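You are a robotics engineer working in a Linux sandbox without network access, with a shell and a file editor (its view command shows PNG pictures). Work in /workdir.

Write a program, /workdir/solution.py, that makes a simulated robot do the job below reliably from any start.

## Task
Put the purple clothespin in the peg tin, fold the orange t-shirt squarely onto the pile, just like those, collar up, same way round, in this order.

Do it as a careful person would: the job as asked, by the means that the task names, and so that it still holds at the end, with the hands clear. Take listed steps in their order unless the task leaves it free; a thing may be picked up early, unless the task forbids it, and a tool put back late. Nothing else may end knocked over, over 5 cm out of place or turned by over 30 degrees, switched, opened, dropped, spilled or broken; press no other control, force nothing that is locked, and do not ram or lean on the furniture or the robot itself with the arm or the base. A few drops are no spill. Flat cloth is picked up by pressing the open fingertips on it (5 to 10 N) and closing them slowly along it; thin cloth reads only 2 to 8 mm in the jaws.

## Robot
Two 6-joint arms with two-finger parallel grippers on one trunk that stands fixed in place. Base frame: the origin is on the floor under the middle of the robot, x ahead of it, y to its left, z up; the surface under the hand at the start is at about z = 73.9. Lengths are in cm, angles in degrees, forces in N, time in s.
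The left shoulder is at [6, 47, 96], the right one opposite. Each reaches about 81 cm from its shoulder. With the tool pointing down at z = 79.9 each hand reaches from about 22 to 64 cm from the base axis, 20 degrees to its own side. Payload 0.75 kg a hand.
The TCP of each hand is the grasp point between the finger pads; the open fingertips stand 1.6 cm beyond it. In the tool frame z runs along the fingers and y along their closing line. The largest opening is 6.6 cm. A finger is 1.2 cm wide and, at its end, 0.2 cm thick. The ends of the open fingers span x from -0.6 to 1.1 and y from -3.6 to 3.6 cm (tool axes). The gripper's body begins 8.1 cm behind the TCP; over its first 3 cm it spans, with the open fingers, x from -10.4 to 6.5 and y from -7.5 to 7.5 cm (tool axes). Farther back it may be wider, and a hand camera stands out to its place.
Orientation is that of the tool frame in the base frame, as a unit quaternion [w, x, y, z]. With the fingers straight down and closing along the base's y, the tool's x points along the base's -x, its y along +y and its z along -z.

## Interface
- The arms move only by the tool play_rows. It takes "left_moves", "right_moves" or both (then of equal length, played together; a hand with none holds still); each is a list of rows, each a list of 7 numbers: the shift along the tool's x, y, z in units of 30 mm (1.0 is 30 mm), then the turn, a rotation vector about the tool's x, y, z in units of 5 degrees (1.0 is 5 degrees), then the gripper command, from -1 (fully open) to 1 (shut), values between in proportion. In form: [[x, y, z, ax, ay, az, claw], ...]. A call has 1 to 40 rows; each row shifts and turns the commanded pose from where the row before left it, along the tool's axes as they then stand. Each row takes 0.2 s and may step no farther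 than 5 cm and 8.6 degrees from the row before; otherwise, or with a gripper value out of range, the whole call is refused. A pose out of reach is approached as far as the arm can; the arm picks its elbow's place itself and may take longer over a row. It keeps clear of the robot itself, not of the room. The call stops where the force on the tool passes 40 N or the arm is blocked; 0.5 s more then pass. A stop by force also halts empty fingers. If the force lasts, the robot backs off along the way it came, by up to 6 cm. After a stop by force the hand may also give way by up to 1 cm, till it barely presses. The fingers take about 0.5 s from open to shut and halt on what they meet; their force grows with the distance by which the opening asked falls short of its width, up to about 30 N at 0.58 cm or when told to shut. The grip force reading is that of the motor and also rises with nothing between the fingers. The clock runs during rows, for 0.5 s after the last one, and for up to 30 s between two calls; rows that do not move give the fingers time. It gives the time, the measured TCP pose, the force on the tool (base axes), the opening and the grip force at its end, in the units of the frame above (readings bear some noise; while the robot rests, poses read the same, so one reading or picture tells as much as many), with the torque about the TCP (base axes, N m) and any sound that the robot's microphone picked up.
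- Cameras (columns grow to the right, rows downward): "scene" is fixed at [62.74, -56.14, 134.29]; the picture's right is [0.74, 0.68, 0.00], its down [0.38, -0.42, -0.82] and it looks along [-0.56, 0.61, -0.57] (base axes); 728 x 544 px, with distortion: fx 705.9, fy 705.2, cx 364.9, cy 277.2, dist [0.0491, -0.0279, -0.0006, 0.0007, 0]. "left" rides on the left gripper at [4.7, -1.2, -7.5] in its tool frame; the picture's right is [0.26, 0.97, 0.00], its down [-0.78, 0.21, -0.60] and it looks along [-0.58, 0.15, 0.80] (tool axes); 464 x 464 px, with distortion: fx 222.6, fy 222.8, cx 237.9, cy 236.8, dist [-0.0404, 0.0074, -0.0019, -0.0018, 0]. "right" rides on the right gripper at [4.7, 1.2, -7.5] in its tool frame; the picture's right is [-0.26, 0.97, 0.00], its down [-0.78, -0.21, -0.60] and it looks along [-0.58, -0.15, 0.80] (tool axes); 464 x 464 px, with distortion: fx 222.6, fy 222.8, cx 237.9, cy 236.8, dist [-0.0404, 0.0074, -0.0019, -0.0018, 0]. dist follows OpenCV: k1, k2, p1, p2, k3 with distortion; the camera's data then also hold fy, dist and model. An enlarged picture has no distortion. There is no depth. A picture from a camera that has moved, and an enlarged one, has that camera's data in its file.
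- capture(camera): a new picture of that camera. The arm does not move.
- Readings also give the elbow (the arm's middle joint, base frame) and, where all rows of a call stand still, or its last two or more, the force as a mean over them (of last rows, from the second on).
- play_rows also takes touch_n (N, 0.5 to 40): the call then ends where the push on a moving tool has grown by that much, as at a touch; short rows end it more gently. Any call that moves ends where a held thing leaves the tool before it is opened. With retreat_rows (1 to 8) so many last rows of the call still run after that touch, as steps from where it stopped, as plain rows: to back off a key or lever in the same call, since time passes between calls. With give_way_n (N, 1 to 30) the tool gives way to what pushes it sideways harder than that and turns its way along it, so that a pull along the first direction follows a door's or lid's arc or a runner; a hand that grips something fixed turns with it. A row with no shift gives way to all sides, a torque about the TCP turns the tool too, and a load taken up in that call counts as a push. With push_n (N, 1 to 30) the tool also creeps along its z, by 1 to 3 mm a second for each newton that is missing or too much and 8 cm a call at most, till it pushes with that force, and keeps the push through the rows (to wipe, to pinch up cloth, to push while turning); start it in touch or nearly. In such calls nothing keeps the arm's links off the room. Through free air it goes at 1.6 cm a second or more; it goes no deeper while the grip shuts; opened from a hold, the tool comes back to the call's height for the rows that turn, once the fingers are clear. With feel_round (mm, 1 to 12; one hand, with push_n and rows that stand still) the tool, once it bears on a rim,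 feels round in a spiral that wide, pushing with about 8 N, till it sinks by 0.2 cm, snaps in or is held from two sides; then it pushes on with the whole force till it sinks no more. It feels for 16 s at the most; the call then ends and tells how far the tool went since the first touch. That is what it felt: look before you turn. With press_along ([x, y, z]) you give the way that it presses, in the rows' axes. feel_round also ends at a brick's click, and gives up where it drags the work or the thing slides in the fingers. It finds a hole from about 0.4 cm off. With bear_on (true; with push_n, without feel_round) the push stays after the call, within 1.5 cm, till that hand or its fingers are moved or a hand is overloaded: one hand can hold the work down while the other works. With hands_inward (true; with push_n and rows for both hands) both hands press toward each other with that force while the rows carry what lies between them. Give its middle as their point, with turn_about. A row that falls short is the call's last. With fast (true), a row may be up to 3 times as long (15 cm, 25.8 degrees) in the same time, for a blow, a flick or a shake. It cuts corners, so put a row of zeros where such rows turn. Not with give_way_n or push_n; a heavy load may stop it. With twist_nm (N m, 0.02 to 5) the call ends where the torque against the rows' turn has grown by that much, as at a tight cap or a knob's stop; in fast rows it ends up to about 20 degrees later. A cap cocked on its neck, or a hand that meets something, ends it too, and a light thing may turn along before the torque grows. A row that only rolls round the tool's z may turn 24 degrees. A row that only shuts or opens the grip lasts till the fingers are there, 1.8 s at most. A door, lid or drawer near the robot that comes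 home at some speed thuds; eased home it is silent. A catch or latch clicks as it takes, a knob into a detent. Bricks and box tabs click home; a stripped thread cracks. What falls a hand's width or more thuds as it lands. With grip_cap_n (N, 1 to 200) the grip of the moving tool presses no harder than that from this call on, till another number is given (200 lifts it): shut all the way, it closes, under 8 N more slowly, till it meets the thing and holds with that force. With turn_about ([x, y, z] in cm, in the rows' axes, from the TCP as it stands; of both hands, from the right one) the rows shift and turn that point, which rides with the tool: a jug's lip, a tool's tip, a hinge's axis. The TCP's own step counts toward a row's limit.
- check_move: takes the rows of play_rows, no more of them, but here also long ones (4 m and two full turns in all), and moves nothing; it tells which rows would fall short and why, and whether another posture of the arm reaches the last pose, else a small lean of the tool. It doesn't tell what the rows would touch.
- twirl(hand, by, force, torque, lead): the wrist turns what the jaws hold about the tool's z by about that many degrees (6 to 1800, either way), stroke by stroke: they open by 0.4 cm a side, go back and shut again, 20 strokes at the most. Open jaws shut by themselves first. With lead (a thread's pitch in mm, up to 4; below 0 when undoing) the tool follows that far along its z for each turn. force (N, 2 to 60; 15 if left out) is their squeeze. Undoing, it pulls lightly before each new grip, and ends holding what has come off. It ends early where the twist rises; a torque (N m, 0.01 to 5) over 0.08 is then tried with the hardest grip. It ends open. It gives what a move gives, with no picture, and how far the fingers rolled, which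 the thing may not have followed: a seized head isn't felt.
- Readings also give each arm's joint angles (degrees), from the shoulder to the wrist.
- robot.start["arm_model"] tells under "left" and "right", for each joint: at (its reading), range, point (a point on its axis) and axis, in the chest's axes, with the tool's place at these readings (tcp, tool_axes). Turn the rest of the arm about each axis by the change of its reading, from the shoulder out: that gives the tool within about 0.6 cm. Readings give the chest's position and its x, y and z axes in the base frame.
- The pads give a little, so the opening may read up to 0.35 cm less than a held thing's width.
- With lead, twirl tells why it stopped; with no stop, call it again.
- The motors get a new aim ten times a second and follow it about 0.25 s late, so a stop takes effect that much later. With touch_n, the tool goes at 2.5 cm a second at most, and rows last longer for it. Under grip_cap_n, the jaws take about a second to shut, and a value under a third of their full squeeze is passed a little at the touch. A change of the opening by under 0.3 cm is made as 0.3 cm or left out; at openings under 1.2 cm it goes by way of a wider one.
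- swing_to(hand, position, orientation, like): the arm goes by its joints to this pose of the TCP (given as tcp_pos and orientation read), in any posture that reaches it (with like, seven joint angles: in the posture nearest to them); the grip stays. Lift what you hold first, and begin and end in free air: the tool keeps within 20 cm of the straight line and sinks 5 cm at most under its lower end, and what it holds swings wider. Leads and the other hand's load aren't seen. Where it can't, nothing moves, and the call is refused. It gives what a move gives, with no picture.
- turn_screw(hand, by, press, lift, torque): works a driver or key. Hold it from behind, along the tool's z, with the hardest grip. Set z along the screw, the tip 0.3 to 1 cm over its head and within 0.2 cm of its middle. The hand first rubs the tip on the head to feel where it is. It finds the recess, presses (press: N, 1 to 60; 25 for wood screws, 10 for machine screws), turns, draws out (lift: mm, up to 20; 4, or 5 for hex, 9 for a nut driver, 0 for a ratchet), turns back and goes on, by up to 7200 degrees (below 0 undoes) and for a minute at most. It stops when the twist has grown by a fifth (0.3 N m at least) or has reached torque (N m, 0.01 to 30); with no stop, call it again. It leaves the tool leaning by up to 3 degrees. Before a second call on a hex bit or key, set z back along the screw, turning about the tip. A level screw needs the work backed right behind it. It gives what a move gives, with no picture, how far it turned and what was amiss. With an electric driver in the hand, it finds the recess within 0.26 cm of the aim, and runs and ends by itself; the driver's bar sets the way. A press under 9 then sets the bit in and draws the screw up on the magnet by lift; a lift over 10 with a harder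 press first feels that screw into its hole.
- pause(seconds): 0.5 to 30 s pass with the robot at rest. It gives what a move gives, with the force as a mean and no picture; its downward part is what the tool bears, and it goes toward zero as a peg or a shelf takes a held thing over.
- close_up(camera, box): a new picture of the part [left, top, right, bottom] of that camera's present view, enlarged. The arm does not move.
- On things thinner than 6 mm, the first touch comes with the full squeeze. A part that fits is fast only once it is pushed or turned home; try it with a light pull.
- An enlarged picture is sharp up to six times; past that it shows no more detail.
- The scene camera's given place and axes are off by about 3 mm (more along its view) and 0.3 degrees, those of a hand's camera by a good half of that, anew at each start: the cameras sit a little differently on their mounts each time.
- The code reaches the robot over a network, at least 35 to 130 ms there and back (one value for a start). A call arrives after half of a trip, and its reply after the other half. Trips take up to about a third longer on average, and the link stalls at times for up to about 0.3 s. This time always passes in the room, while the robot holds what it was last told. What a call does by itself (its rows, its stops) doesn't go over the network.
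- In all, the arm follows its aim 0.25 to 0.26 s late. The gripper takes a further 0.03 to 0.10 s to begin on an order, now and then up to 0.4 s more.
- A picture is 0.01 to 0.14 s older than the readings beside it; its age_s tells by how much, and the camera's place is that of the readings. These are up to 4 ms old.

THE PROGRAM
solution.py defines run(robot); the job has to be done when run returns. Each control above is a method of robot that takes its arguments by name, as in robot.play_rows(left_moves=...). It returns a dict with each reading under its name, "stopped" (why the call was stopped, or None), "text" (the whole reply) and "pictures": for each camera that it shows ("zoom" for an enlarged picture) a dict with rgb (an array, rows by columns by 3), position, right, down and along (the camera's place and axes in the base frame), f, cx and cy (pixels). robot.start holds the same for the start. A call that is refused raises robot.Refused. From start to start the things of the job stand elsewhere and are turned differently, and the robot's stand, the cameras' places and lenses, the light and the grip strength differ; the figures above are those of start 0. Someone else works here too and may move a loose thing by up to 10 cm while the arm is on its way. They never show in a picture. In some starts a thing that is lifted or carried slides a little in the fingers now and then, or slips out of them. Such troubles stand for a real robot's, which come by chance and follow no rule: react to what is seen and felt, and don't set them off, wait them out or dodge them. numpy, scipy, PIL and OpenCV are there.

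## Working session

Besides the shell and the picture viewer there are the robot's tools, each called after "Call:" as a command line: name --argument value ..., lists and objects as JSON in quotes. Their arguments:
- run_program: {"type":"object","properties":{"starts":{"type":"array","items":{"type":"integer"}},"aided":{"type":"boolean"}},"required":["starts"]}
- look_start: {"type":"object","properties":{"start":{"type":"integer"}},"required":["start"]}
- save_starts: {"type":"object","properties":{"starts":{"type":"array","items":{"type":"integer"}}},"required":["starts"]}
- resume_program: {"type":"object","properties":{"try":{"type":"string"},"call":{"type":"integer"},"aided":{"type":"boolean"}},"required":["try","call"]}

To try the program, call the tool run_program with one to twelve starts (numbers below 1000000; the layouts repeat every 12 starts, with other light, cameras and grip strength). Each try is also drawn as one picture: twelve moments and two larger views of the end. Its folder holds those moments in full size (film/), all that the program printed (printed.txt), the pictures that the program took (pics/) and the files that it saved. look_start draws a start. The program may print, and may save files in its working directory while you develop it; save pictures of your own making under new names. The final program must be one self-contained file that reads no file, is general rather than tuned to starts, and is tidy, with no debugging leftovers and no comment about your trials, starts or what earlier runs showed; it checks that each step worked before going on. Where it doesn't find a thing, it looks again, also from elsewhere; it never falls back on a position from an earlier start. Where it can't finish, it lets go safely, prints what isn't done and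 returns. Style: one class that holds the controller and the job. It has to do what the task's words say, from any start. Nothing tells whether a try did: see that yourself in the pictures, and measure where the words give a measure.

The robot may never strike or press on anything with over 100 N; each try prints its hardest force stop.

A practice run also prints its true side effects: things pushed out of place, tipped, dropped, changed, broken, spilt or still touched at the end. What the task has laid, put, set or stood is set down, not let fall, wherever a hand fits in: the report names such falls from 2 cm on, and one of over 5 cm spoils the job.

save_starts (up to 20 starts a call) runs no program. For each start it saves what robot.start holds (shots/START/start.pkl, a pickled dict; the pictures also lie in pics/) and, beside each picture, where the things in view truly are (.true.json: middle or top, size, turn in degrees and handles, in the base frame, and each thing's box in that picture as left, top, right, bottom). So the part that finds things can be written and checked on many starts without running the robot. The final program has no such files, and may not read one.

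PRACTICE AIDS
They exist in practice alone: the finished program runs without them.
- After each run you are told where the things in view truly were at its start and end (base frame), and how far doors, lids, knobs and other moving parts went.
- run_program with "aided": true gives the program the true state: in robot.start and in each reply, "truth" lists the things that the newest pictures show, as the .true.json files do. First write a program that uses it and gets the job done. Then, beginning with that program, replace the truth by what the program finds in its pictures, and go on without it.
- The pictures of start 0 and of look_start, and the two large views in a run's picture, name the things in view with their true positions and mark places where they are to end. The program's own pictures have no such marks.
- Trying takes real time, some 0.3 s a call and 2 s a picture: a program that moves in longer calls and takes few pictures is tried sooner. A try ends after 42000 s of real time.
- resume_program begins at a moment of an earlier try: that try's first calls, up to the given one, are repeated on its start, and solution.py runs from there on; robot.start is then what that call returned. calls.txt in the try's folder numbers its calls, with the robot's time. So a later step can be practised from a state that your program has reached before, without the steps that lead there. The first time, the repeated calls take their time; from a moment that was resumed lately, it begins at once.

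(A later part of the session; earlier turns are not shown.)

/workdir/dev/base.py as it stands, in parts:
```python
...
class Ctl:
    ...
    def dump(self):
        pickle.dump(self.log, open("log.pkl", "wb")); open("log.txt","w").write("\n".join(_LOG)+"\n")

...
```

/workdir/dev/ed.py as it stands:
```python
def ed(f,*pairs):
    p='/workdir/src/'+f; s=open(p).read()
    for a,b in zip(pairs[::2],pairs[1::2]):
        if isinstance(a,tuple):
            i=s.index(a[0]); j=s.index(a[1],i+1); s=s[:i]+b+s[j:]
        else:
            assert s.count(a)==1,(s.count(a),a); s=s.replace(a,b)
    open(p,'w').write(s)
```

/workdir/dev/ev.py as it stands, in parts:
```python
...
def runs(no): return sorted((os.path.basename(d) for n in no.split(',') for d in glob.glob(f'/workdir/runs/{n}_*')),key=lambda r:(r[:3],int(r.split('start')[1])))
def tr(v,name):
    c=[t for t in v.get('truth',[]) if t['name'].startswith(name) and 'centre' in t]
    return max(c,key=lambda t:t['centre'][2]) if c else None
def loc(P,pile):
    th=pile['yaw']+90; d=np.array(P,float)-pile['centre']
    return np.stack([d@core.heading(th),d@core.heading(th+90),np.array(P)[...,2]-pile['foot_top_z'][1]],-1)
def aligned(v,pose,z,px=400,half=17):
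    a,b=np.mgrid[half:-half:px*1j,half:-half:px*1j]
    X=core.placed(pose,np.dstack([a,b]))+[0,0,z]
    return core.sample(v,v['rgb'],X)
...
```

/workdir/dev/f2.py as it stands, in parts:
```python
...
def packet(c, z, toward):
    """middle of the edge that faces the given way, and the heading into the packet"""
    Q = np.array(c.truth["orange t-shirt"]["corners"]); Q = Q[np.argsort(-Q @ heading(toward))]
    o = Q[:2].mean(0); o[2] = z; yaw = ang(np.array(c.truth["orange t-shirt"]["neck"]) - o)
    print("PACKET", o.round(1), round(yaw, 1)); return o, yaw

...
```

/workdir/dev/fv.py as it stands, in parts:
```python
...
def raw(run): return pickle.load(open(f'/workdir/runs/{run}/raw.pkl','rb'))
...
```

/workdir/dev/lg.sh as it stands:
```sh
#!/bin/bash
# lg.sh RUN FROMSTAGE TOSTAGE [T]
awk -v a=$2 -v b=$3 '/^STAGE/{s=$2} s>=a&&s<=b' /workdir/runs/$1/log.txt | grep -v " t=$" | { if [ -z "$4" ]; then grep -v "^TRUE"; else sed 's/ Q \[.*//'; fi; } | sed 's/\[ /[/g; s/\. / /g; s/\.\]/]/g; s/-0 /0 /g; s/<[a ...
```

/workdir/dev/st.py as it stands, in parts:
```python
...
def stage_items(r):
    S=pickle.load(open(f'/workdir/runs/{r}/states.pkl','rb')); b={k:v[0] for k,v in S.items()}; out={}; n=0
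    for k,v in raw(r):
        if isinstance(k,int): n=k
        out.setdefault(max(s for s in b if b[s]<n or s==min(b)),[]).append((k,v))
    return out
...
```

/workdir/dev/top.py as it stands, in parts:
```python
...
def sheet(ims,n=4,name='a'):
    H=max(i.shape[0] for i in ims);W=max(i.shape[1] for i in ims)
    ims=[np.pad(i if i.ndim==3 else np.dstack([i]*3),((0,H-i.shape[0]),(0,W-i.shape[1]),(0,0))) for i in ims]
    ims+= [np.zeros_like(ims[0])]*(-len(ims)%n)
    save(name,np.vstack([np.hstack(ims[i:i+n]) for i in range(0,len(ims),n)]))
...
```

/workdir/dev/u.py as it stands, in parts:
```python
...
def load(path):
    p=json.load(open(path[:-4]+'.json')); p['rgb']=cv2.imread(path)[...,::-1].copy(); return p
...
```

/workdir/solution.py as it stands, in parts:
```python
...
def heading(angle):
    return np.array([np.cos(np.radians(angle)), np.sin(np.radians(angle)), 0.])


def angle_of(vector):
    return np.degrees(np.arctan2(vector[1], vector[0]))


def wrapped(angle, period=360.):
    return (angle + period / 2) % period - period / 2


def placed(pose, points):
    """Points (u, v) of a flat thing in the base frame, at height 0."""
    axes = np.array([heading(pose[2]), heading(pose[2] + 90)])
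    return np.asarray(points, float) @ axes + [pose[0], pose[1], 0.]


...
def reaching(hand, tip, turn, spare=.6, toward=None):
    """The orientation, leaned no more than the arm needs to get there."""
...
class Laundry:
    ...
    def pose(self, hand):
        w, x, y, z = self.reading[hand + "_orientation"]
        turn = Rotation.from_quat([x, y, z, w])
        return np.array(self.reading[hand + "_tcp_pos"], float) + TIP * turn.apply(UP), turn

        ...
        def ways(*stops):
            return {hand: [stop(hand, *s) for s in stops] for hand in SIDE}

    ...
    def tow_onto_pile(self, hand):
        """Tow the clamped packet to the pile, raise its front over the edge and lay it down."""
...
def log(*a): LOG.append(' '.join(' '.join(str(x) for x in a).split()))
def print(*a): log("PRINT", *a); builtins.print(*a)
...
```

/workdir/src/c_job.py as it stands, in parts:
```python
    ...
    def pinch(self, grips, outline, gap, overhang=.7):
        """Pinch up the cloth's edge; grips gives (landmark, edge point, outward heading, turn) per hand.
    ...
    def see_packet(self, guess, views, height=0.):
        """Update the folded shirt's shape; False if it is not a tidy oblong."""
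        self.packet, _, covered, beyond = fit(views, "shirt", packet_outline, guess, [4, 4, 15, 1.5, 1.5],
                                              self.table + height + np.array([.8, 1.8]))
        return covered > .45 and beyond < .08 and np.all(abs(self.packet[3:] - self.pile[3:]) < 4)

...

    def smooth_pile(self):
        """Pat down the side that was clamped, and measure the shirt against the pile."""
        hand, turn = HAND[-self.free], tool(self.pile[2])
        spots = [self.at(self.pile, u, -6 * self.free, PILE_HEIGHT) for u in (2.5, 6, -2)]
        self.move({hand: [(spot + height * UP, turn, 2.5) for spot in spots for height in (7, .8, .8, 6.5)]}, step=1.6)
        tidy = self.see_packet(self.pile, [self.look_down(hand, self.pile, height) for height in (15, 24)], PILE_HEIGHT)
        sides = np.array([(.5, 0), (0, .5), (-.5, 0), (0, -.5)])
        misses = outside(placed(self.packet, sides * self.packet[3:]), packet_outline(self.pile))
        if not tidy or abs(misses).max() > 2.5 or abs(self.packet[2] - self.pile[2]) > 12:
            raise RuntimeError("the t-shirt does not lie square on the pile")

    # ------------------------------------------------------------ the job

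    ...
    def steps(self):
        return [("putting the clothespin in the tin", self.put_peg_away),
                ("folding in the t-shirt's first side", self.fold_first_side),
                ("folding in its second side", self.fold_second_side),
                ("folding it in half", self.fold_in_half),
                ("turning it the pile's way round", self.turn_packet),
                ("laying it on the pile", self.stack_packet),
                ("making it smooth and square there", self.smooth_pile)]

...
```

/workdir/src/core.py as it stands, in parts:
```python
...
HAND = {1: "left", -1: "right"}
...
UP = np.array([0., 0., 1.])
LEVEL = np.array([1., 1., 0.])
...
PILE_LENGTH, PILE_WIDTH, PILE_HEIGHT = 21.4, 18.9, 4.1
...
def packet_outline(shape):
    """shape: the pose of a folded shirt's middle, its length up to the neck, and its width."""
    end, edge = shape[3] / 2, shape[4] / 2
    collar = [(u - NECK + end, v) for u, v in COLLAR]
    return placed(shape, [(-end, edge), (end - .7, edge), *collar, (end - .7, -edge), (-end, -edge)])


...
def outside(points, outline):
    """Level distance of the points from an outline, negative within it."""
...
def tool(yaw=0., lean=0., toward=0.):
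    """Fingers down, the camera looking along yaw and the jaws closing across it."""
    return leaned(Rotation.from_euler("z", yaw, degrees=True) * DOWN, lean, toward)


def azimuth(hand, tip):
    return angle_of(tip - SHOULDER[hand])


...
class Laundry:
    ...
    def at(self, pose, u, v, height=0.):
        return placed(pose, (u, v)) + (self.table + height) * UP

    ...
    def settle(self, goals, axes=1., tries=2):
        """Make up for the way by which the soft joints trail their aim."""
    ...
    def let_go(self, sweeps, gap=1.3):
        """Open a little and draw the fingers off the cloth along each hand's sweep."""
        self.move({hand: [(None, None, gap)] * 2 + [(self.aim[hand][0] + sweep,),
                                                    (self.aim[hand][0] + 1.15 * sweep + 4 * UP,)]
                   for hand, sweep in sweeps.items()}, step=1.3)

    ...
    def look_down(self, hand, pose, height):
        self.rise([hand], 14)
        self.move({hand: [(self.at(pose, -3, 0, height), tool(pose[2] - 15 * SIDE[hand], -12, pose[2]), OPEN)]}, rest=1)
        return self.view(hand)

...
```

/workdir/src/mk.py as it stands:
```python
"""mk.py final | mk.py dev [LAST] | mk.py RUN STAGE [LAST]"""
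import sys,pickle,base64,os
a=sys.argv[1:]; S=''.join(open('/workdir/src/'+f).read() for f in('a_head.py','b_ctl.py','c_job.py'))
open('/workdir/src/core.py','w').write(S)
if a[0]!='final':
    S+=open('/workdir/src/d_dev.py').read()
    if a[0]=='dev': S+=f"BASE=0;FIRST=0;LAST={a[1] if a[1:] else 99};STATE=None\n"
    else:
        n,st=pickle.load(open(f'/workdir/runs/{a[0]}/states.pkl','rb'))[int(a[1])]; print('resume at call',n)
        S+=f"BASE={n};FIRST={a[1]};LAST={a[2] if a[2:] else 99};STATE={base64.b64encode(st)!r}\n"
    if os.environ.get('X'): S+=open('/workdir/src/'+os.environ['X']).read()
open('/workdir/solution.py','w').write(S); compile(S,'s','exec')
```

View /workdir/pics/a.png

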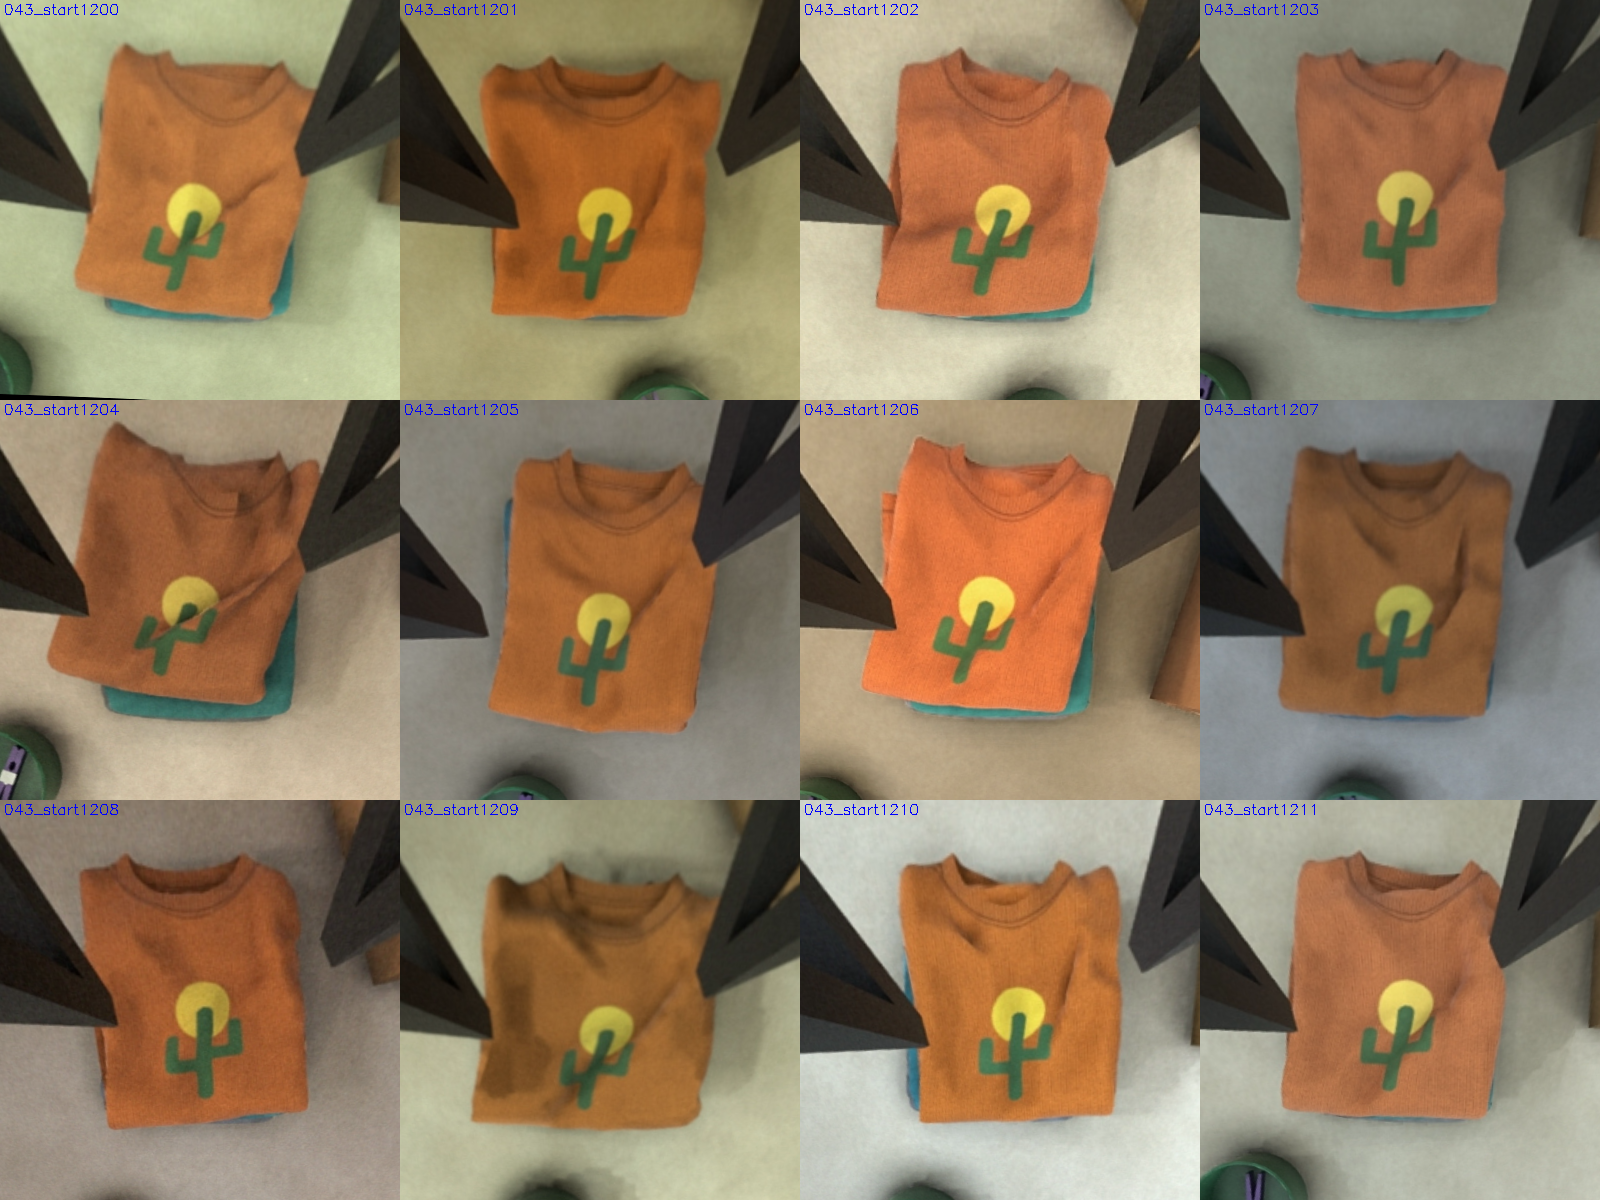

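```bash
cd /workdir/dev; cat > tm.py <<'E'
"""collect tow paths + outcomes"""
from ev import *
import importlib.util,base64
from scipy.spatial.transform import Rotation as Rot
def qyaw(t,near):
    Q=np.array(t['corners'])[:,:2]; e=np.roll(Q,-1,0)-Q
    return near+np.mean(core.wrapped(core.angle_of(e.T)-near,90))
class Done(Exception): pass
def collect(r):
    sp=importlib.util.spec_from_file_location('m',f'/workdir/runs/{r}/solution.py'); m=importlib.util.module_from_spec(sp); sp.loader.exec_module(m)
    S=pickle.load(open(f'/workdir/runs/{r}/states.pkl','rb'))
    if 6 not in S: return
    st=pickle.loads(S[5][1]); W=raw(r); L={int(l.split()[0]):l for l in open(f'/workdir/runs/{r}/log.txt') if l[0].isdigit()}
    n=max(k for k,l in L.items() if l.split()[1].startswith('scoop')); pk=st['packet']; t0=None
    for k,v in W:
        if k=='fit' and v['outline']=='packet_outline' and v['thing']=='shirt': pk=v['res'][0]
        if isinstance(k,int) and k<n-2 and tr(v,'orange'): t0=tr(v,'orange')
        if k==n: rd=v; break
    class J(m.Laundry):
        def __init__(s): pass
        def move(s,ways,**k): s.way=ways['right']; raise Done
    j=J(); j.__dict__.update(st); j.reading=rd; j.packet=pk
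    try: j.tow_onto_pile('right')
    except Done: pass
    R=[v for k,v in W if isinstance(k,int)]; F=[f for k,f in W if k=='fit']; tp=[tr(v,'folded') for v in R if tr(v,'folded')][-1]; t1=[tr(v,'orange') for v in R if tr(v,'orange')][-1]
    tip=j.tip('right'); d=tip-core.placed(pk,(0,0)); ty=tp['yaw']+90
    way=[(tip,j.pose('right')[1])]+[(w[0],core.reaching('right',w[0],w[1],.3)) for w in j.way]
    return dict(r=r,pk=pk,pile=j.pile,tin=j.tin,u=d@core.heading(pk[2]),v=d@core.heading(pk[2]+90),P=np.array([w[0] for w in way]),R=np.array([w[1].as_matrix() for w in way]),
      fit=F[-1]['res'][0],q=qyaw(t1,ty),ty=ty,q0=qyaw(t0,pk[2]),squint=st['squint']['right'],gap=rd['right_finger_gap'],mid=loc(t1['centre'],tp),table=j.table,ft=tp['foot_top_z'][1])
if __name__=='__main__':
    try: D=pickle.load(open('tow.pkl','rb'))
    except Exception: D={}
    for r in runs(sys.argv[1]):
        d=collect(r)
        if d: D[r]=d
    pickle.dump(D,open('tow.pkl','wb'))
    for r,d in D.items():
        if r[:3] not in sys.argv[1]: continue
        P=d['P']; c=lambda s: core.angle_of(P[-1]-P[np.argmin(abs(np.linalg.norm((P-P[-1])[:,:2],axis=1)-s))])+90-d['pile'][2]
        print(f"{r[:3]}{r[9:]:>5} u {d['u']:4.1f} v {d['v']:4.1f} size {d['pk'][3:]} y0 {d['pk'][2]-d['pile'][2]:3.0f} c10 {c(10):3.0f} c20 {c(20):3.0f} c30 {c(30):3.0f} err {d['fit'][2]-d['pile'][2]:5.1f} {d['q']-d['ty']:5.1f} sq {d['squint']} gap {d['gap']} h {d['ft']-d['table']:.1f}")
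E
python3 tm.py 034,035,038,039,040,041,042,043
```

```text
034  109 u  0.1 v -4.4 size [19.6 18.1] y0  32 c10  -8 c20 -21 c30 -14 err  -3.1  -3.7 sq [-2.4  1.4 -1. ] gap 0.9 h 3.9
034  111 u -0.2 v -3.7 size [19.5 16.8] y0 -10 c10  -8 c20 -13 c30  -8 err  -5.8  -5.2 sq [ 0.8 -3.1  1. ] gap 0.88 h 4.1
034  112 u -0.1 v -4.3 size [19.3 17.8] y0  -3 c10  -8 c20 -11 c30  -9 err  -3.9  -3.3 sq [ 2.1 -1.7 -2.7] gap 0.91 h 4.2
034  114 u  0.1 v -4.5 size [19.9 17.6] y0  -9 c10  -8 c20  -9 c30  -8 err   0.7   0.1 sq [-4.6 -2.3  1.3] gap 0.99 h 3.6
034  118 u  0.0 v -3.9 size [19.4 17.7] y0   2 c10  -8 c20 -14 c30 -11 err   2.5   1.5 sq [-5.8  0.1  3.9] gap 0.99 h 3.8
035  109 u -0.2 v -5.1 size [20.1 19. ] y0  26 c10  -8 c20 -21 c30 -14 err  -4.1  -3.3 sq [-2.4  1.3 -1. ] gap 0.86 h 3.9
035  110 u -0.3 v -4.3 size [20.2 18. ] y0  47 c10 -24 c20 -25 c30  -8 err  -2.0  -4.4 sq [-1.3 -2.   0.5] gap 0.77 h 3.8
035  113 u -1.2 v -4.7 size [21.7 18.5] y0   7 c10  -8 c20 -23 c30 -12 err   4.5   9.5 sq [ 0.6 -1.5  0.6] gap 0.85 h 3.9
035  116 u -1.4 v -3.8 size [22.1 17.1] y0  15 c10  -8 c20 -22 c30 -15 err   8.7   6.6 sq [-2.7 -3.  -0.6] gap 1.0 h 4.1
038  116 u  1.8 v -3.6 size [22.1 17.1] y0  15 c10   6 c20  -2 c30   3 err   2.4   1.6 sq [-2.7 -3.  -0.6] gap 1.08 h 4.1
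039  116 u  1.8 v -3.7 size [22.1 17.1] y0  15 c10  -8 c20 -22 c30 -11 err   1.6   1.7 sq [-2.7 -3.  -0.6] gap 1.08 h 4.1
040  116 u  1.8 v -3.6 size [22.1 17.1] y0  15 c10  -8 c20 -22 c30 -11 err   7.2   6.6 sq [-2.7 -3.  -0.6] gap 1.08 h 4.1
041  116 u  3.0 v -3.7 size [22.1 17.1] y0  15 c10   4 c20  -5 c30   1 err   2.3   2.1 sq [-2.7 -3.  -0.6] gap 0.97 h 4.1
042  116 u  2.2 v -3.7 size [22.1 17.1] y0  15 c10   4 c20  -5 c30   1 err   3.9   3.3 sq [-2.7 -3.  -0.6] gap 1.08 h 4.1
043 1200 u  1.4 v -3.8 size [19.8 16.5] y0  -8 c10 -12 c20 -17 c30 -12 err  -9.0 -10.8 sq [ 1.9 -3.1 -3.6] gap 0.91 h 4.3
043 1201 u  1.4 v -4.6 size [19.7 18.2] y0  33 c10   4 c20  -5 c30   0 err  -0.7  -0.9 sq [-2.8  0.4 -0.8] gap 0.78 h 3.9
043 1202 u  1.4 v -3.8 size [19.5 17.1] y0  48 c10   4 c20 -10 c30  -2 err  -6.6  -5.5 sq [-1.4 -2.4  0.3] gap 0.85 h 3.8
043 1203 u  2.1 v -3.7 size [21.4 16.9] y0  -3 c10  -0 c20  -0 c30   0 err   0.1  -0.1 sq [ 0.5 -3.2 -0.4] gap 0.92 h 4.0
043 1204 u  1.8 v -4.6 size [20.3 17.6] y0  -7 c10 -12 c20 -17 c30 -13 err -12.0 -11.7 sq [ 2.3 -1.6 -2.3] gap 0.76 h 4.1
043 1205 u  1.8 v -3.9 size [20.8 17.3] y0   2 c10   4 c20  -3 c30   4 err  -6.6  -6.4 sq [-0.3 -0.9  3.1] gap 1.01 h 4.0
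043 1206 u  2.0 v -4.2 size [21.2 17.5] y0 -16 c10   0 c20   4 c30   2 err  -8.0 -10.8 sq [-3.7 -1.6  1.2] gap 0.76 h 3.7
043 1207 u  1.4 v -4.3 size [19.9 17.7] y0  12 c10   4 c20   1 c30   3 err  -3.5  -3.0 sq [-3.7 -1.2  1.9] gap 0.81 h 3.7
043 1208 u  1.9 v -3.7 size [21.4 16.8] y0  21 c10   4 c20  -4 c30   1 err   4.8   5.2 sq [-2.7 -2.9  1. ] gap 0.92 h 4.1
043 1209 u  1.4 v -5.4 size [20.6 20.4] y0  16 c10   4 c20  -3 c30   1 err  -4.0  -3.4 sq [-0.6  2.1 -3.9] gap 0.9 h 4.0
043 1210 u  1.6 v -4.0 size [20.3 17.4] y0  -1 c10   4 c20   4 c30   4 err   2.4   2.6 sq [-6.4 -0.3  4.6] gap 0.86 h 3.9
043 1211 u  1.8 v -4.1 size [20.3 17.5] y0   7 c10  -0 c20  -2 c30  -1 err  -4.8  -6.5 sq [-0.3 -1.3  3.1] gap 0.84 h 3.9
```

```bash
cd /workdir/dev; cat > tm2.py <<'E'
from ev import *
import itertools
from scipy.spatial.transform import Rotation as Rot
D=pickle.load(open('tow.pkl','rb')); names=list(D)
def feats(d,L,skip):
    P=d['P']; e=np.diff(P[:,:2],axis=0); ds=np.linalg.norm(e,axis=1); left=np.r_[np.cumsum(ds[::-1])[::-1],0]
    W=np.exp(-np.maximum(left-skip,0)/L); w=np.diff(W); py=d['pile'][2]
    c=core.wrapped(core.angle_of(e.T)+90-py); hy=core.wrapped(core.angle_of(d['R'][:,:,1].T)-90-py); hy=(hy[1:]+hy[:-1])/2
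    tw=np.degrees(np.arcsin(-d['R'][:,2,0])); tw=(tw[1:]+tw[:-1])/2-tw[0]
    sq=Rot.from_euler('z',core.azimuth('right',P[-5])-py,degrees=True).apply(d['squint'])
    return dict(c=w@c+W[0]*(d['pk'][2]-py),h=w@hy+W[0]*(d['pk'][2]-py),tw=w@tw,u=d['u'],v=d['v']+4,sx=sq[0],sy=sq[1],sz=sq[2],ln=d['pk'][3]-20.5,gap=(d['gap']-.9)*10)
y=np.array([(d['fit'][2]-d['pile'][2]+d['q']-d['ty'])/2 for d in D.values()])
lay=np.array([int(n.split('start')[1])%12 for n in names]); wt=np.array([.5 if n.endswith('116') else 1 for n in names])
res=[]
for L,skip in ((8,0),(14,0),(22,0),(10,5),(14,8),(35,0)):
    F=[feats(d,L,skip) for d in D.values()]
    for k in range(0,3):
        for ex in itertools.combinations(['tw','v','sx','sy','sz','ln','gap'],k):
            ks=['c','h','u',*ex]; X=np.array([[1]+[f[q] for q in ks] for f in F]); r=np.zeros(len(y))
            for l in set(lay):
                m=lay!=l; b=np.linalg.lstsq(X[m]*wt[m,None],y[m]*wt[m],rcond=None)[0]; r[~m]=y[~m]-X[~m]@b
            b=np.linalg.lstsq(X*wt[:,None],y*wt,rcond=None)[0]
            res.append((np.sqrt(np.average(r**2,weights=wt**2)),np.sqrt(np.average((y-X@b)**2,weights=wt**2)),L,skip,dict(zip(['1']+ks,b.round(2).tolist()))))
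res.sort(key=lambda x:x[0]); print('std',y.std())
for k in (4,5,6):
    for x in [x for x in res if len(x[4])==k][:4]: print('%.1f %.1f'%x[:2],*x[2:])
E
python3 tm2.py
```

```text
std 5.220859503075369
5.7 4.0 8 0 {'1': 1.38, 'c': 0.51, 'h': 0.6, 'u': -3.12}
5.8 4.1 10 5 {'1': 1.18, 'c': 0.49, 'h': 0.31, 'u': -3.01}
6.0 4.2 14 0 {'1': 0.64, 'c': 0.44, 'h': 0.14, 'u': -2.72}
6.1 4.3 14 8 {'1': 0.72, 'c': 0.43, 'h': 0.07, 'u': -2.69}
4.7 3.2 8 0 {'1': -0.26, 'c': 0.31, 'h': 0.39, 'u': -3.92, 'tw': -0.61}
4.8 3.3 8 0 {'1': 2.69, 'c': 0.46, 'h': 0.4, 'u': -3.79, 'ln': 2.99}
4.8 3.4 10 5 {'1': 2.68, 'c': 0.45, 'h': 0.22, 'u': -3.8, 'ln': 3.11}
5.0 3.4 14 0 {'1': 2.18, 'c': 0.41, 'h': 0.07, 'u': -3.54, 'ln': 3.15}
3.6 2.5 8 0 {'1': 1.06, 'c': 0.29, 'h': 0.24, 'u': -4.42, 'tw': -0.54, 'ln': 2.6}
3.7 2.6 10 5 {'1': 1.43, 'c': 0.29, 'h': 0.19, 'u': -4.54, 'tw': -0.51, 'ln': 3.01}
3.8 2.7 14 0 {'1': 1.03, 'c': 0.25, 'h': 0.09, 'u': -4.36, 'tw': -0.53, 'ln': 3.02}
4.0 2.8 14 8 {'1': 1.42, 'c': 0.27, 'h': 0.09, 'u': -4.43, 'tw': -0.47, 'ln': 3.44}
```

```bash
cd /workdir/dev; python3 - <<'E'
from ed import ed
ed('c_job.py',
('    def smooth_pile','    # ------------------------------------------------------------ the job'),
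'''    def pat(self, hand, spots):
        self.move({hand: [(self.at(self.pile, u, v, PILE_HEIGHT + height), tool(self.pile[2]), 2.5)
                          for u, v in spots for height in (7, .8, .8, 6.5)]}, step=1.6)

    def tug_fold(self, hand, fold, shift):
        """Pinch the middle of the fold and shift it; the packet swings round after it."""
        yaw = self.packet[2]
        grip = fold, fold, yaw + 180, tool(yaw - 90 * self.free)
        if self.pinch({hand: grip}, packet_outline(self.packet), 4.6, 1.4):
            tip = self.tip(hand) + shift * (1 + .5 / np.linalg.norm(shift)) + UP
            self.move({hand: [(tip, tool(self.pile[2] - 90 * self.free))]}, step=.8)
            self.settle({hand: tip}, LEVEL)
            self.let_go({hand: -heading(yaw)}, 2.5)

    def square_up(self):
        """Pat down what was gripped, measure the shirt against the pile and put it straight."""
        hand, pile = HAND[-self.free], self.pile
        self.pat(hand, [(u, -6 * self.free) for u in (2.5, 6, -2)])
        for tugs_left in (2, 1, 0):
            tidy = self.see_packet(pile, [self.look_down(hand, pile, height) for height in (15, 24)], PILE_HEIGHT)
            fold = self.at(self.packet, -self.packet[3] / 2, 0, PILE_HEIGHT)
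            shift = self.at(pile, -self.packet[3] / 2, 0, PILE_HEIGHT) - fold
            if not (tidy and tugs_left) or np.linalg.norm(shift) < .9:
                break
            self.tug_fold(hand, fold, shift)
            self.pat(hand, [(-8, 0)])
        sides = np.array([(.5, 0), (0, .5), (-.5, 0), (0, -.5)])
        misses = outside(placed(self.packet, sides * self.packet[3:]), packet_outline(pile))
        if not tidy or abs(misses).max() > 2.5 or abs(self.packet[2] - pile[2]) > 12:
            raise RuntimeError("the t-shirt does not lie square on the pile")

''','self.smooth_pile)','self.square_up)')
E
cd ..; python3 src/mk.py 043_start1204 6
```

```text
resume at call 199
```

Call:
resume_program --try "043_start1204" --call 199 --aided true

```text
start 1204: the program ran to its end; ended at 291 s after 24 calls; force stops 0; side effects: none; picture: runs/044_start1204/film.png
truly, at the start (base frame, cm): purple clothespin middle [37.2, 35.0, 75.3], turned -107.0 degrees; peg tin top [27.3, -31.2, 75.2], turned -174.0 degrees; orange t-shirt middle [44.5, -4.2, 75.0], its own corners (two of the hem, then the upper outer ends) [[21.8, -21.6, 75.0], [20.8, 11.7, 75.0], [55.1, 21.4, 75.1], [56.7, -29.0, 75.1]], the middle of its top edge [64.7, -3.5, 75.0], 100% lying open; clothespin jaw middle [36.4, 35.2, 75.3], turned to -0.0 degrees (shut 0.0, open 14.0); peg tin middle [27.3, -31.2, 76.8], turned -84.0 degrees; folded child t-shirt middle [49.1, -44.4, 77.9], turned -74.0 degrees
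truly, at the end (base frame, cm): purple clothespin middle [27.0, -31.1, 75.7], turned -4.0 degrees; peg tin top [27.3, -31.2, 75.2], turned -174.0 degrees; orange t-shirt middle [48.0, -44.8, 80.2], its own corners (two of the hem, then the upper outer ends) [[54.7, -41.9, 80.3], [55.7, -44.4, 79.9], [52.2, -39.4, 79.9], [54.6, -46.7, 80.6]], the middle of its top edge [59.4, -42.2, 79.1], 27% lying open; peg tin middle [27.3, -31.2, 76.8], turned -84.0 degrees; clothespin jaw middle [27.0, -31.9, 75.7], turned to -0.0 degrees (shut 0.0, open 14.0); mending carton middle [62.5, 55.8, 80.8], turned -93.0 degrees; rag carton middle [66.6, -72.2, 80.8], turned -83.0 degrees
truly, parts that move: clothespin jaw turns from 0 (shut) to 14 (open) degrees: -0 at the start, -0 to -0 on the way, -0 at the end
```

```bash
cd /workdir/dev; cat > sq.py <<'E'
"""sq.py RUNNO: every fit of the last stage"""
from st import *
T=[]
for r in runs(sys.argv[1]):
    I=stage_items(r); t=p=None
    for k,v in I.get(6,[]):
        if isinstance(k,int): t=tr(v,'orange') or t; p=tr(v,'folded') or p
        if k=='fit' and v['thing']=='shirt':
            g=np.array(v['guess']); x=v['res'][0]; d=np.r_[x[:2]-g[:2],0]; o=f"{r[:3]}{r[9:]:>7} fit {d@core.heading(g[2]):4.1f} {d@core.heading(g[2]+90):4.1f} {x[2]-g[2]:5.1f} {x[3:]}"
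            if t: Q=loc(t['corners'],p); Q=Q[np.argsort(np.arctan2(Q[:,1],Q[:,0]))]; o+=f" mid {loc(t['centre'],p)[:2]} neck {loc(t['neck'],p)[:2]} top {t['top_z']-p['foot_top_z'][1]:.1f} Q "+' '.join(f'{a:.1f},{b:.1f}' for a,b,_ in Q)
            print(o); im=aligned(dec(v['views'][-1]),g,np.mean(v['args'][1]),320 if sys.argv[2:] else 266,16); cv2.putText(im,r,(3,14),0,.5,(0,0,255)); T.append(im)
sheet(T,5 if sys.argv[2:] else 6)
E
python3 sq.py 044 b; ./lg.sh 044_start1204 6 6 | cut -c1-120 | head -24
```

```text
044   1204 fit  1.3  1.7 -11.7 [18.7 17.8] mid [1.4 1.3] neck [11.9 -1.9] top 3.4 Q -9.3,-5.1 10.3,-9.6 13.4,7.7 -6.2,12.6
044   1204 fit -0.5 -0.0   0.9 [20.8 17.7] mid [-1.2 -0.1] neck [10.5 -0.7] top 3.5 Q -10.9,-8.2 9.9,-8.6 9.1,9.2 -11.3,8.6
STAGE 6 square_up call 199 table 74.76 squint [1.2 0.3 2.1] [2.3 -1.6 -2.3] w=0
200 pat t=262.6 | r [48.1 -50.1 85 ] d=[-0.3 0.7 -0.4] l=2 F=[0 0 -2] g=2.5/0
201 rise t=263.4 | r [48.2 -50.2 88.2] d=[-0.2 0.6 -0.5] l=2 F=[0 0 -1] g=2.5/0
202 look_down t=264.8 | r [45.7 -45.2 90.4] d=[0 0.2 0.6] l=11 F=[-3 -1 0] g=6.55/0
204 look_down t=266.2 | r [45.7 -45.2 98.1] d=[0.1 0.2 -0.7] l=13 F=[-1 1 -2] g=6.55/0
FIT shirt [49.2 -42.5 5.7 18.7 17.8] cov 0.88 out 0.01 guess [48.5 -44.5 17.4]
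206 pinch t=270.5 | r [41.3 -43.2 82.7] d=[0.5 0.1 0.9] l=1 F=[0 0 1] g=5.96/0
LM [-1.2 1.1]
208 pinch t=271.9 | r [40.4 -43.3 80.5] d=[0.7 0.1 0.2] l=1 F=[0 0 1] g=4.54/0
209 settle t=272.7 | r [39.6 -43.4 80 ] d=[0.4 0.1 -0.4] l=1 F=[2 0 0] g=4.54/0
210 press t=274.3 | r [39.8 -43.3 79.3] d=[0.7 0.2 -1 ] l=1 F=[0 -1 4] g=4.54/0
211 press t=275.4 | r [39.9 -43.4 79.2] d=[0.7 0.1 0.5] l=1 F=[-3 -1 7] g=4.51/0
LM [-0.2 1.3]
213 pinch t=276.9 | r [40.1 -43.3 79.3] d=[0.9 0.2 0.7] l=2 F=[1 -1 6] g=0.38/30
214 pinch t=278.3 | r [39.9 -43.2 81.1] d=[-0.2 0 -0.6] l=1 F=[0 1 -2] g=0.36/30
215 tug_fold t=280.0 | r [39.9 -47.1 81.7] d=[0.3 0.5 -0.4] l=1 F=[2 1 -1] g=0.34/30
216 settle t=280.8 | r [39.5 -47.6 81.8] d=[0.3 0.4 -0.3] l=1 F=[2 1 -1] g=0.34/30
217 let_go t=283.0 | r [38 -47.7 85.4] d=[-0.1 0.5 -0.7] l=1 F=[1 0 -1] g=2.44/0
218 pat t=287.6 | r [40.7 -46.5 84.7] d=[-0.2 0.3 -0.6] l=2 F=[0 -1 -1] g=2.44/0
219 rise t=288.4 | r [40.7 -46.5 88.1] d=[-0.2 0.3 -0.6] l=1 F=[0 0 -2] g=2.44/0
220 look_down t=289.8 | r [45.7 -45.5 89.8] d=[0.1 -0.1 0 ] l=11 F=[-2 0 -1] g=6.6/0
222 look_down t=291.2 | r [45.8 -45.4 98 ] d=[0.1 -0.1 -0.7] l=13 F=[1 0 -2] g=6.6/0
FIT shirt [48 -44.7 18.3 20.8 17.7] cov 0.94 out 0.00 guess [48.5 -44.5 17.4]
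```

View /workdir/pics/a.png

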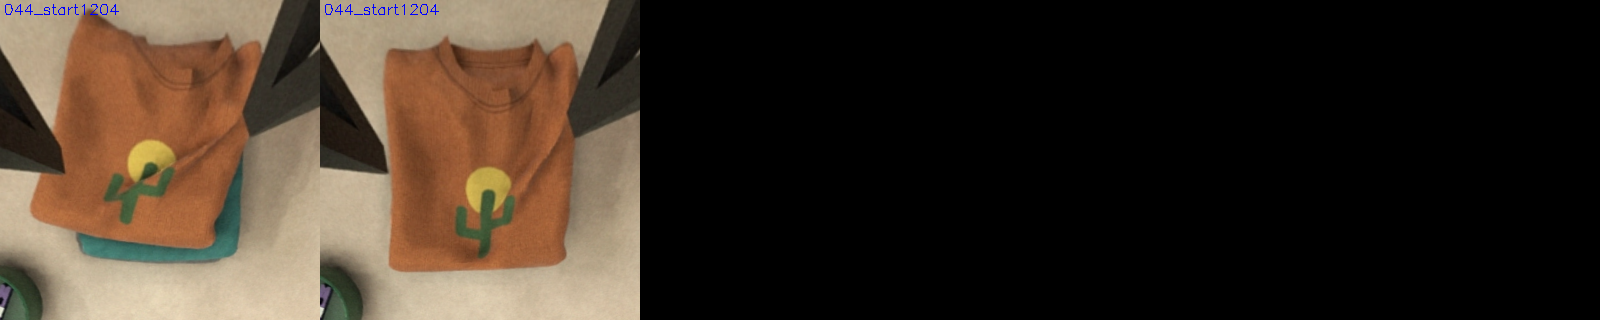

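```bash
cd /workdir/dev; grep -h -B1 -A1 "!!" ../runs/043_start1208/log.txt ../runs/043_start1210/log.txt | grep -v ^TRUE | cut -c1-220; ./lg.sh 043_start1208 5 5 | tail -5 | cut -c1-150;  ./lg.sh 043_start1205 3 3 | cut -c1-170 | sed -n 8,34p; python3 st.py 043 2,3,4
```

```text
204 carry<tow_onto_pile t=254.7 | r [ 60.2 -18.2 83.1] d=[ 3.9 22.9 3.2] l=5 F=[-1 -1 0] g=0.82/30 !! rightrm can: row 25 (row 25: joint 2 at its end (1 is at the shoulder); short by 0.4
--
182 park<stack_packet t=235.7 | l [36.1 37.6 99.8] d=[ 0.1 -0.4 0.4] l=1 F=[ 2 -1 0] g=6.56/0
183 look_down<stack_packet t=238.1 | r [41.2 8.8 95.2] d=[ 0.3 -0.3 -0.2] l=25 F=[-2 -3 0] g=6.56/0 !! rightrm can: row 8 (row 8: the arm is stretched; short by 0.6 cm and 0.0 degrees)
184 look_down<stack_packet right t=
203 scoop t=249.1 | r [46.4 8.4 75.8] d=[0.2 0.9 1.1] l=44 F=[1 2 4] g=0.92/33
204 carry t=254.7 | r [60.2 -18.2 83.1] d=[3.9 22.9 3.2] l=5 F=[-1 -1 0] g=0.82/30 !! rightrm can: row 25 (row 25: joint 2 at its end (1 is at the sho
205 carry t=259.1 | r [56.1 -40.3 80.4] d=[-0.1 0.7 0.6] l=4 F=[1 1 2] g=0.82/30
206 settle t=259.8 | r [56.2 -40.5 80 ] d=[-0.2 1.2 0.7] l=4 F=[-1 1 5] g=0.82/30
207 tow_onto_pile t=262.2 | r [55.2 -43.5 85 ] d=[-1 0.2 -1.3] l=4 F=[0 0 -2] g=5.02/0
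152 press t=166.6 | l [60.8 8.8 73.9] d=[-0.6 -0.6 -1.4] l=33 F=[-4 2 1] g=4.0/0 | r [62 -4.9 74.8] d=[-0.3 0.7 -0.6] l=39 F=[-4 -2 4] g=3.97/0
153 press t=167.8 | l [60.9 8.7 73.3] d=[-0.3 -0.6 0 ] l=33 F=[-3 1 1] g=4.0/0 | r [62 -4.8 74.6] d=[-0.2 0.7 0.5] l=39 F=[-4 -2 6] g=3.97/0
154 press t=168.9 | l [60.9 8.7 73.2] d=[-0.1 -0.5 0.6] l=33 F=[-8 6 8] g=3.97/0
LM [0.3 0.3]
LM [-0.1 -0.3]
157 pinch t=170.9 | l [61.2 8.6 73.1] d=[0.1 -0.7 0.5] l=34 F=[-2 2 5] g=0.29/33 | r [62 -4.6 74.3] d=[-0.3 0.9 0.4] l=39 F=[-5 -1 6] g=0.0/26
158 pinch t=172.2 | l [60.6 8.8 73.2] d=[-0.6 0.2 -2.3] l=31 F=[0 0 -1] g=0.29/33 | r [61.6 -4.7 74.9] d=[-0.4 -0.1 -1.8] l=38 F=[4 3 -2] g=0.0/26
159 pinch t=173.6 | r [60.9 -4.9 78.7] d=[-0.1 0.1 1.3] l=35 F=[-3 -2 1] g=6.0/0
LM [0.5 0.9]
161 pinch t=175.0 | r [61.6 -4.1 76.3] d=[0 0.1 0.3] l=38 F=[-1 -2 1] g=4.49/0
162 press t=176.5 | r [61.4 -4.2 74.4] d=[-0.1 -0.1 -1.7] l=38 F=[-4 -2 2] g=4.49/0
163 press t=177.7 | r [61.5 -4.1 73.7] d=[0 0 -0.1] l=38 F=[-2 -2 1] g=4.49/0
164 press t=178.9 | r [61.6 -3.9 73.6] d=[0.1 0.3 0.6] l=39 F=[0 0 2] g=4.49/0 !! rightrm can: row 3 (row 3: joint 2 at its end (1 is at the shoulder); short by 0.0 c
LM [0.2 0.6]
166 pinch t=184.8 | r [61.4 -3.4 73.5] d=[-0.1 0.7 0.5] l=39 F=[0 1 6] g=0.55/7 !! rightrm can: row 2 (row 2: joint 2 at its end (1 is at the shoulder); short by 0.0 c
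167 pinch t=186.1 | r [61 -3.6 73.9] d=[-0.3 -0.2 -2 ] l=38 F=[6 2 -2] g=0.49/5
168 lay_collar_over t=188.3 | l [67.9 7.5 86.3] d=[-0.4 -0.7 1 ] l=42 F=[-5 3 0] g=0.29/33 | r [68.1 -3.9 86.3] d=[-0.6 0.2 0.6] l=52 F=[-4 -2 0] g=0.49/4
169 carry t=192.3 | l [37.8 7 82.2] d=[0 -0.1 -0.2] l=33 F=[3 -2 -2] g=0.26/33 | r [38.2 -5.5 82.6] d=[-0.1 -0.3 -0.3] l=33 F=[2 3 -2] g=0.46/5
LM [2 -1.1]
LM [2.2 0.2]
172 carry t=194.6 | l [29.5 5.7 76.3] d=[0.4 -0.4 1.1] l=37 F=[0 0 1] g=0.26/33 | r [29.8 -6.1 76.6] d=[0.3 0.2 1.1] l=37 F=[2 1 1] g=0.46/4
173 settle t=195.4 | l [29.2 6 75.2] d=[0.5 -0.4 0.1] l=37 F=[1 0 0] g=0.26/33 | r [29.6 -6.2 75.6] d=[0.4 0.3 0.2] l=37 F=[1 0 1] g=0.46/4
174 let_go t=198.0 | l [26.5 7.4 78.1] d=[0.3 -0.2 -0.9] l=36 F=[2 -2 -1] g=1.57/0 | r [27 -7.9 78.7] d=[0.1 -0.1 -0.8] l=36 F=[1 1 -2] g=1.57/0
175 rise t=198.7 | l [26.3 7.5 81.9] d=[0.1 -0.1 -0.6] l=36 F=[1 -1 -1] g=1.57/0 | r [26.8 -8.1 81.8] d=[0 -0.3 -0.7] l=36 F=[0 0 -2] g=1.57/0
176 survey t=201.9 | l [36.4 18.7 97.4] d=[-0.6 -0.3 -1.1] l=1 F=[0 -1 0] g=6.58/0 | r [36.5 -19.2 97.5] d=[-0.5 -0.2 -1 ] l=1 F=[0 1 -1] g=6.61/0
FIT shirt [39.4 0.5 184.3 21.8 17.9] cov 1.00 out 0.00 guess [38.3 0.2 182 ]
1200 yaw 1 w [7.3 8.7] [9.  8.9] |2 -42,1 -42,2 -9,-6 -8,7 size [22.2 17.3] |3 -6,0 -6,-2 -7,5 -6,-6 |5 -5,1 -5,-1 -6,5 -6,-5 |6 -5,1 -5,-1 -6,5 -6,-5
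1201 yaw 1 w [7.6 8.7] [8.6 9.9] |2 -42,-3 -42,0 -9,-5 -8,6 size [21.4 18.5] |3 -5,2 -5,-1 -9,2 -4,-4 |5 -1,5 -4,2 -5,7 -5,-0 |6 -4,4 -5,-0 -8,3 -4,-3
1202 yaw 2 w [6.8 8.9] [8.6 8.5] |2 -42,-1 -42,0 -9,-7 -9,5 size [22.4 17.2] |3 -6,2 -7,0 -8,6 -7,-5 |5 0,5 -3,4 1,8 -7,1 |6 -4,3 -4,-0 -6,6 -5,-5
1203 yaw -1 w [7.8 8.9] [8.3 8.8] |2 -43,-1 -42,1 -7,-5 -9,7 size [21.5 17.4] |3 -5,1 -6,-1 -7,5 -7,-6 |5 -4,2 -5,0 -6,5 -5,-5 |6 -4,2 -5,0 -6,6 -5,-5
1204 yaw 1 w [7.2 9.6] [8.8 9.1] |2 -42,-1 -42,2 -8,-6 -8,4 size [21.2 18.7] |3 -5,1 -5,-1 -6,4 -6,-3 |5 -4,2 -4,-1 -5,6 -5,-2 |6 -4,2 -4,-1 -6,5 -5,-3
1205 yaw 2 w [8.4 8.3] [9.  8.7] |2 -42,-0 -42,3 -8,-5 -9,5 size [21.8 17.9] |3 -6,0 -7,-3 -9,6 -8,-6 |5 -6,2 -7,-2 -7,7 -8,-4 |6 -6,1 -6,-3 -8,6 -7,-5
1206 yaw 3 w [8.3 7.9] [9.1 8.7] |2 -43,-2 -43,3 -9,-6 -10,7 size [22.  17.6] |3 -6,2 -6,-4 -9,5 -7,-6 |5 -5,2 -5,-4 -8,4 -6,-6 |6 -5,3 -5,-3 -8,5 -6,-6
1207 yaw -1 w [8.4 8.5] [8.8 8.4] |2 -43,-2 -42,2 -9,-6 -10,5 size [21.4 17.6] |3 -5,2 -6,-2 -8,4 -7,-5 |5 -3,4 -5,-0 -5,6 -7,-3 |6 -4,3 -5,-1 -7,5 -6,-5
1208 yaw -2 w [8. 8.] [8.  9.2] |2 -43,-1 -42,0 -9,-5 -12,4 size [21.8 17.2] |3 -5,1 -6,-1 -8,3 -11,-4 |5 -3,3 -5,2 -5,6 -10,-1 |6 -4,2 -5,0 -7,5 -9,-3
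1209 yaw 3 w [8.5 9.5] [9.4 9.8] |2 -41,-1 -42,3 -10,-5 -8,5 size [21.6 19.6] |3 -6,2 -5,-2 -9,2 -6,-1 |5 -5,4 -6,-0 -7,5 -6,0 |6 -6,2 -5,-2 -8,2 -6,-2
1210 yaw 3 w [8.4 8.8] [7.6 8.6] |2 -43,-1 -43,2 -10,-6 -9,5 size [21.9 17.9] |3 -5,1 -5,-2 -11,1 -6,-5 |5 -3,1 -3,-3 -9,1 -4,-5 |6 -3,2 -3,-2 -9,1 -4,-5
1211 yaw -5 w [8.5 8.8] [7.9 9.1] |2 -40,-2 -40,5 -7,-6 -9,5 size [21.8 17.8] |3 -6,3 -7,0 -10,2 -8,-4 |5 -4,4 -5,2 -8,4 -7,-2 |6 -5,3 -6,1 -8,2 -6,-4
```

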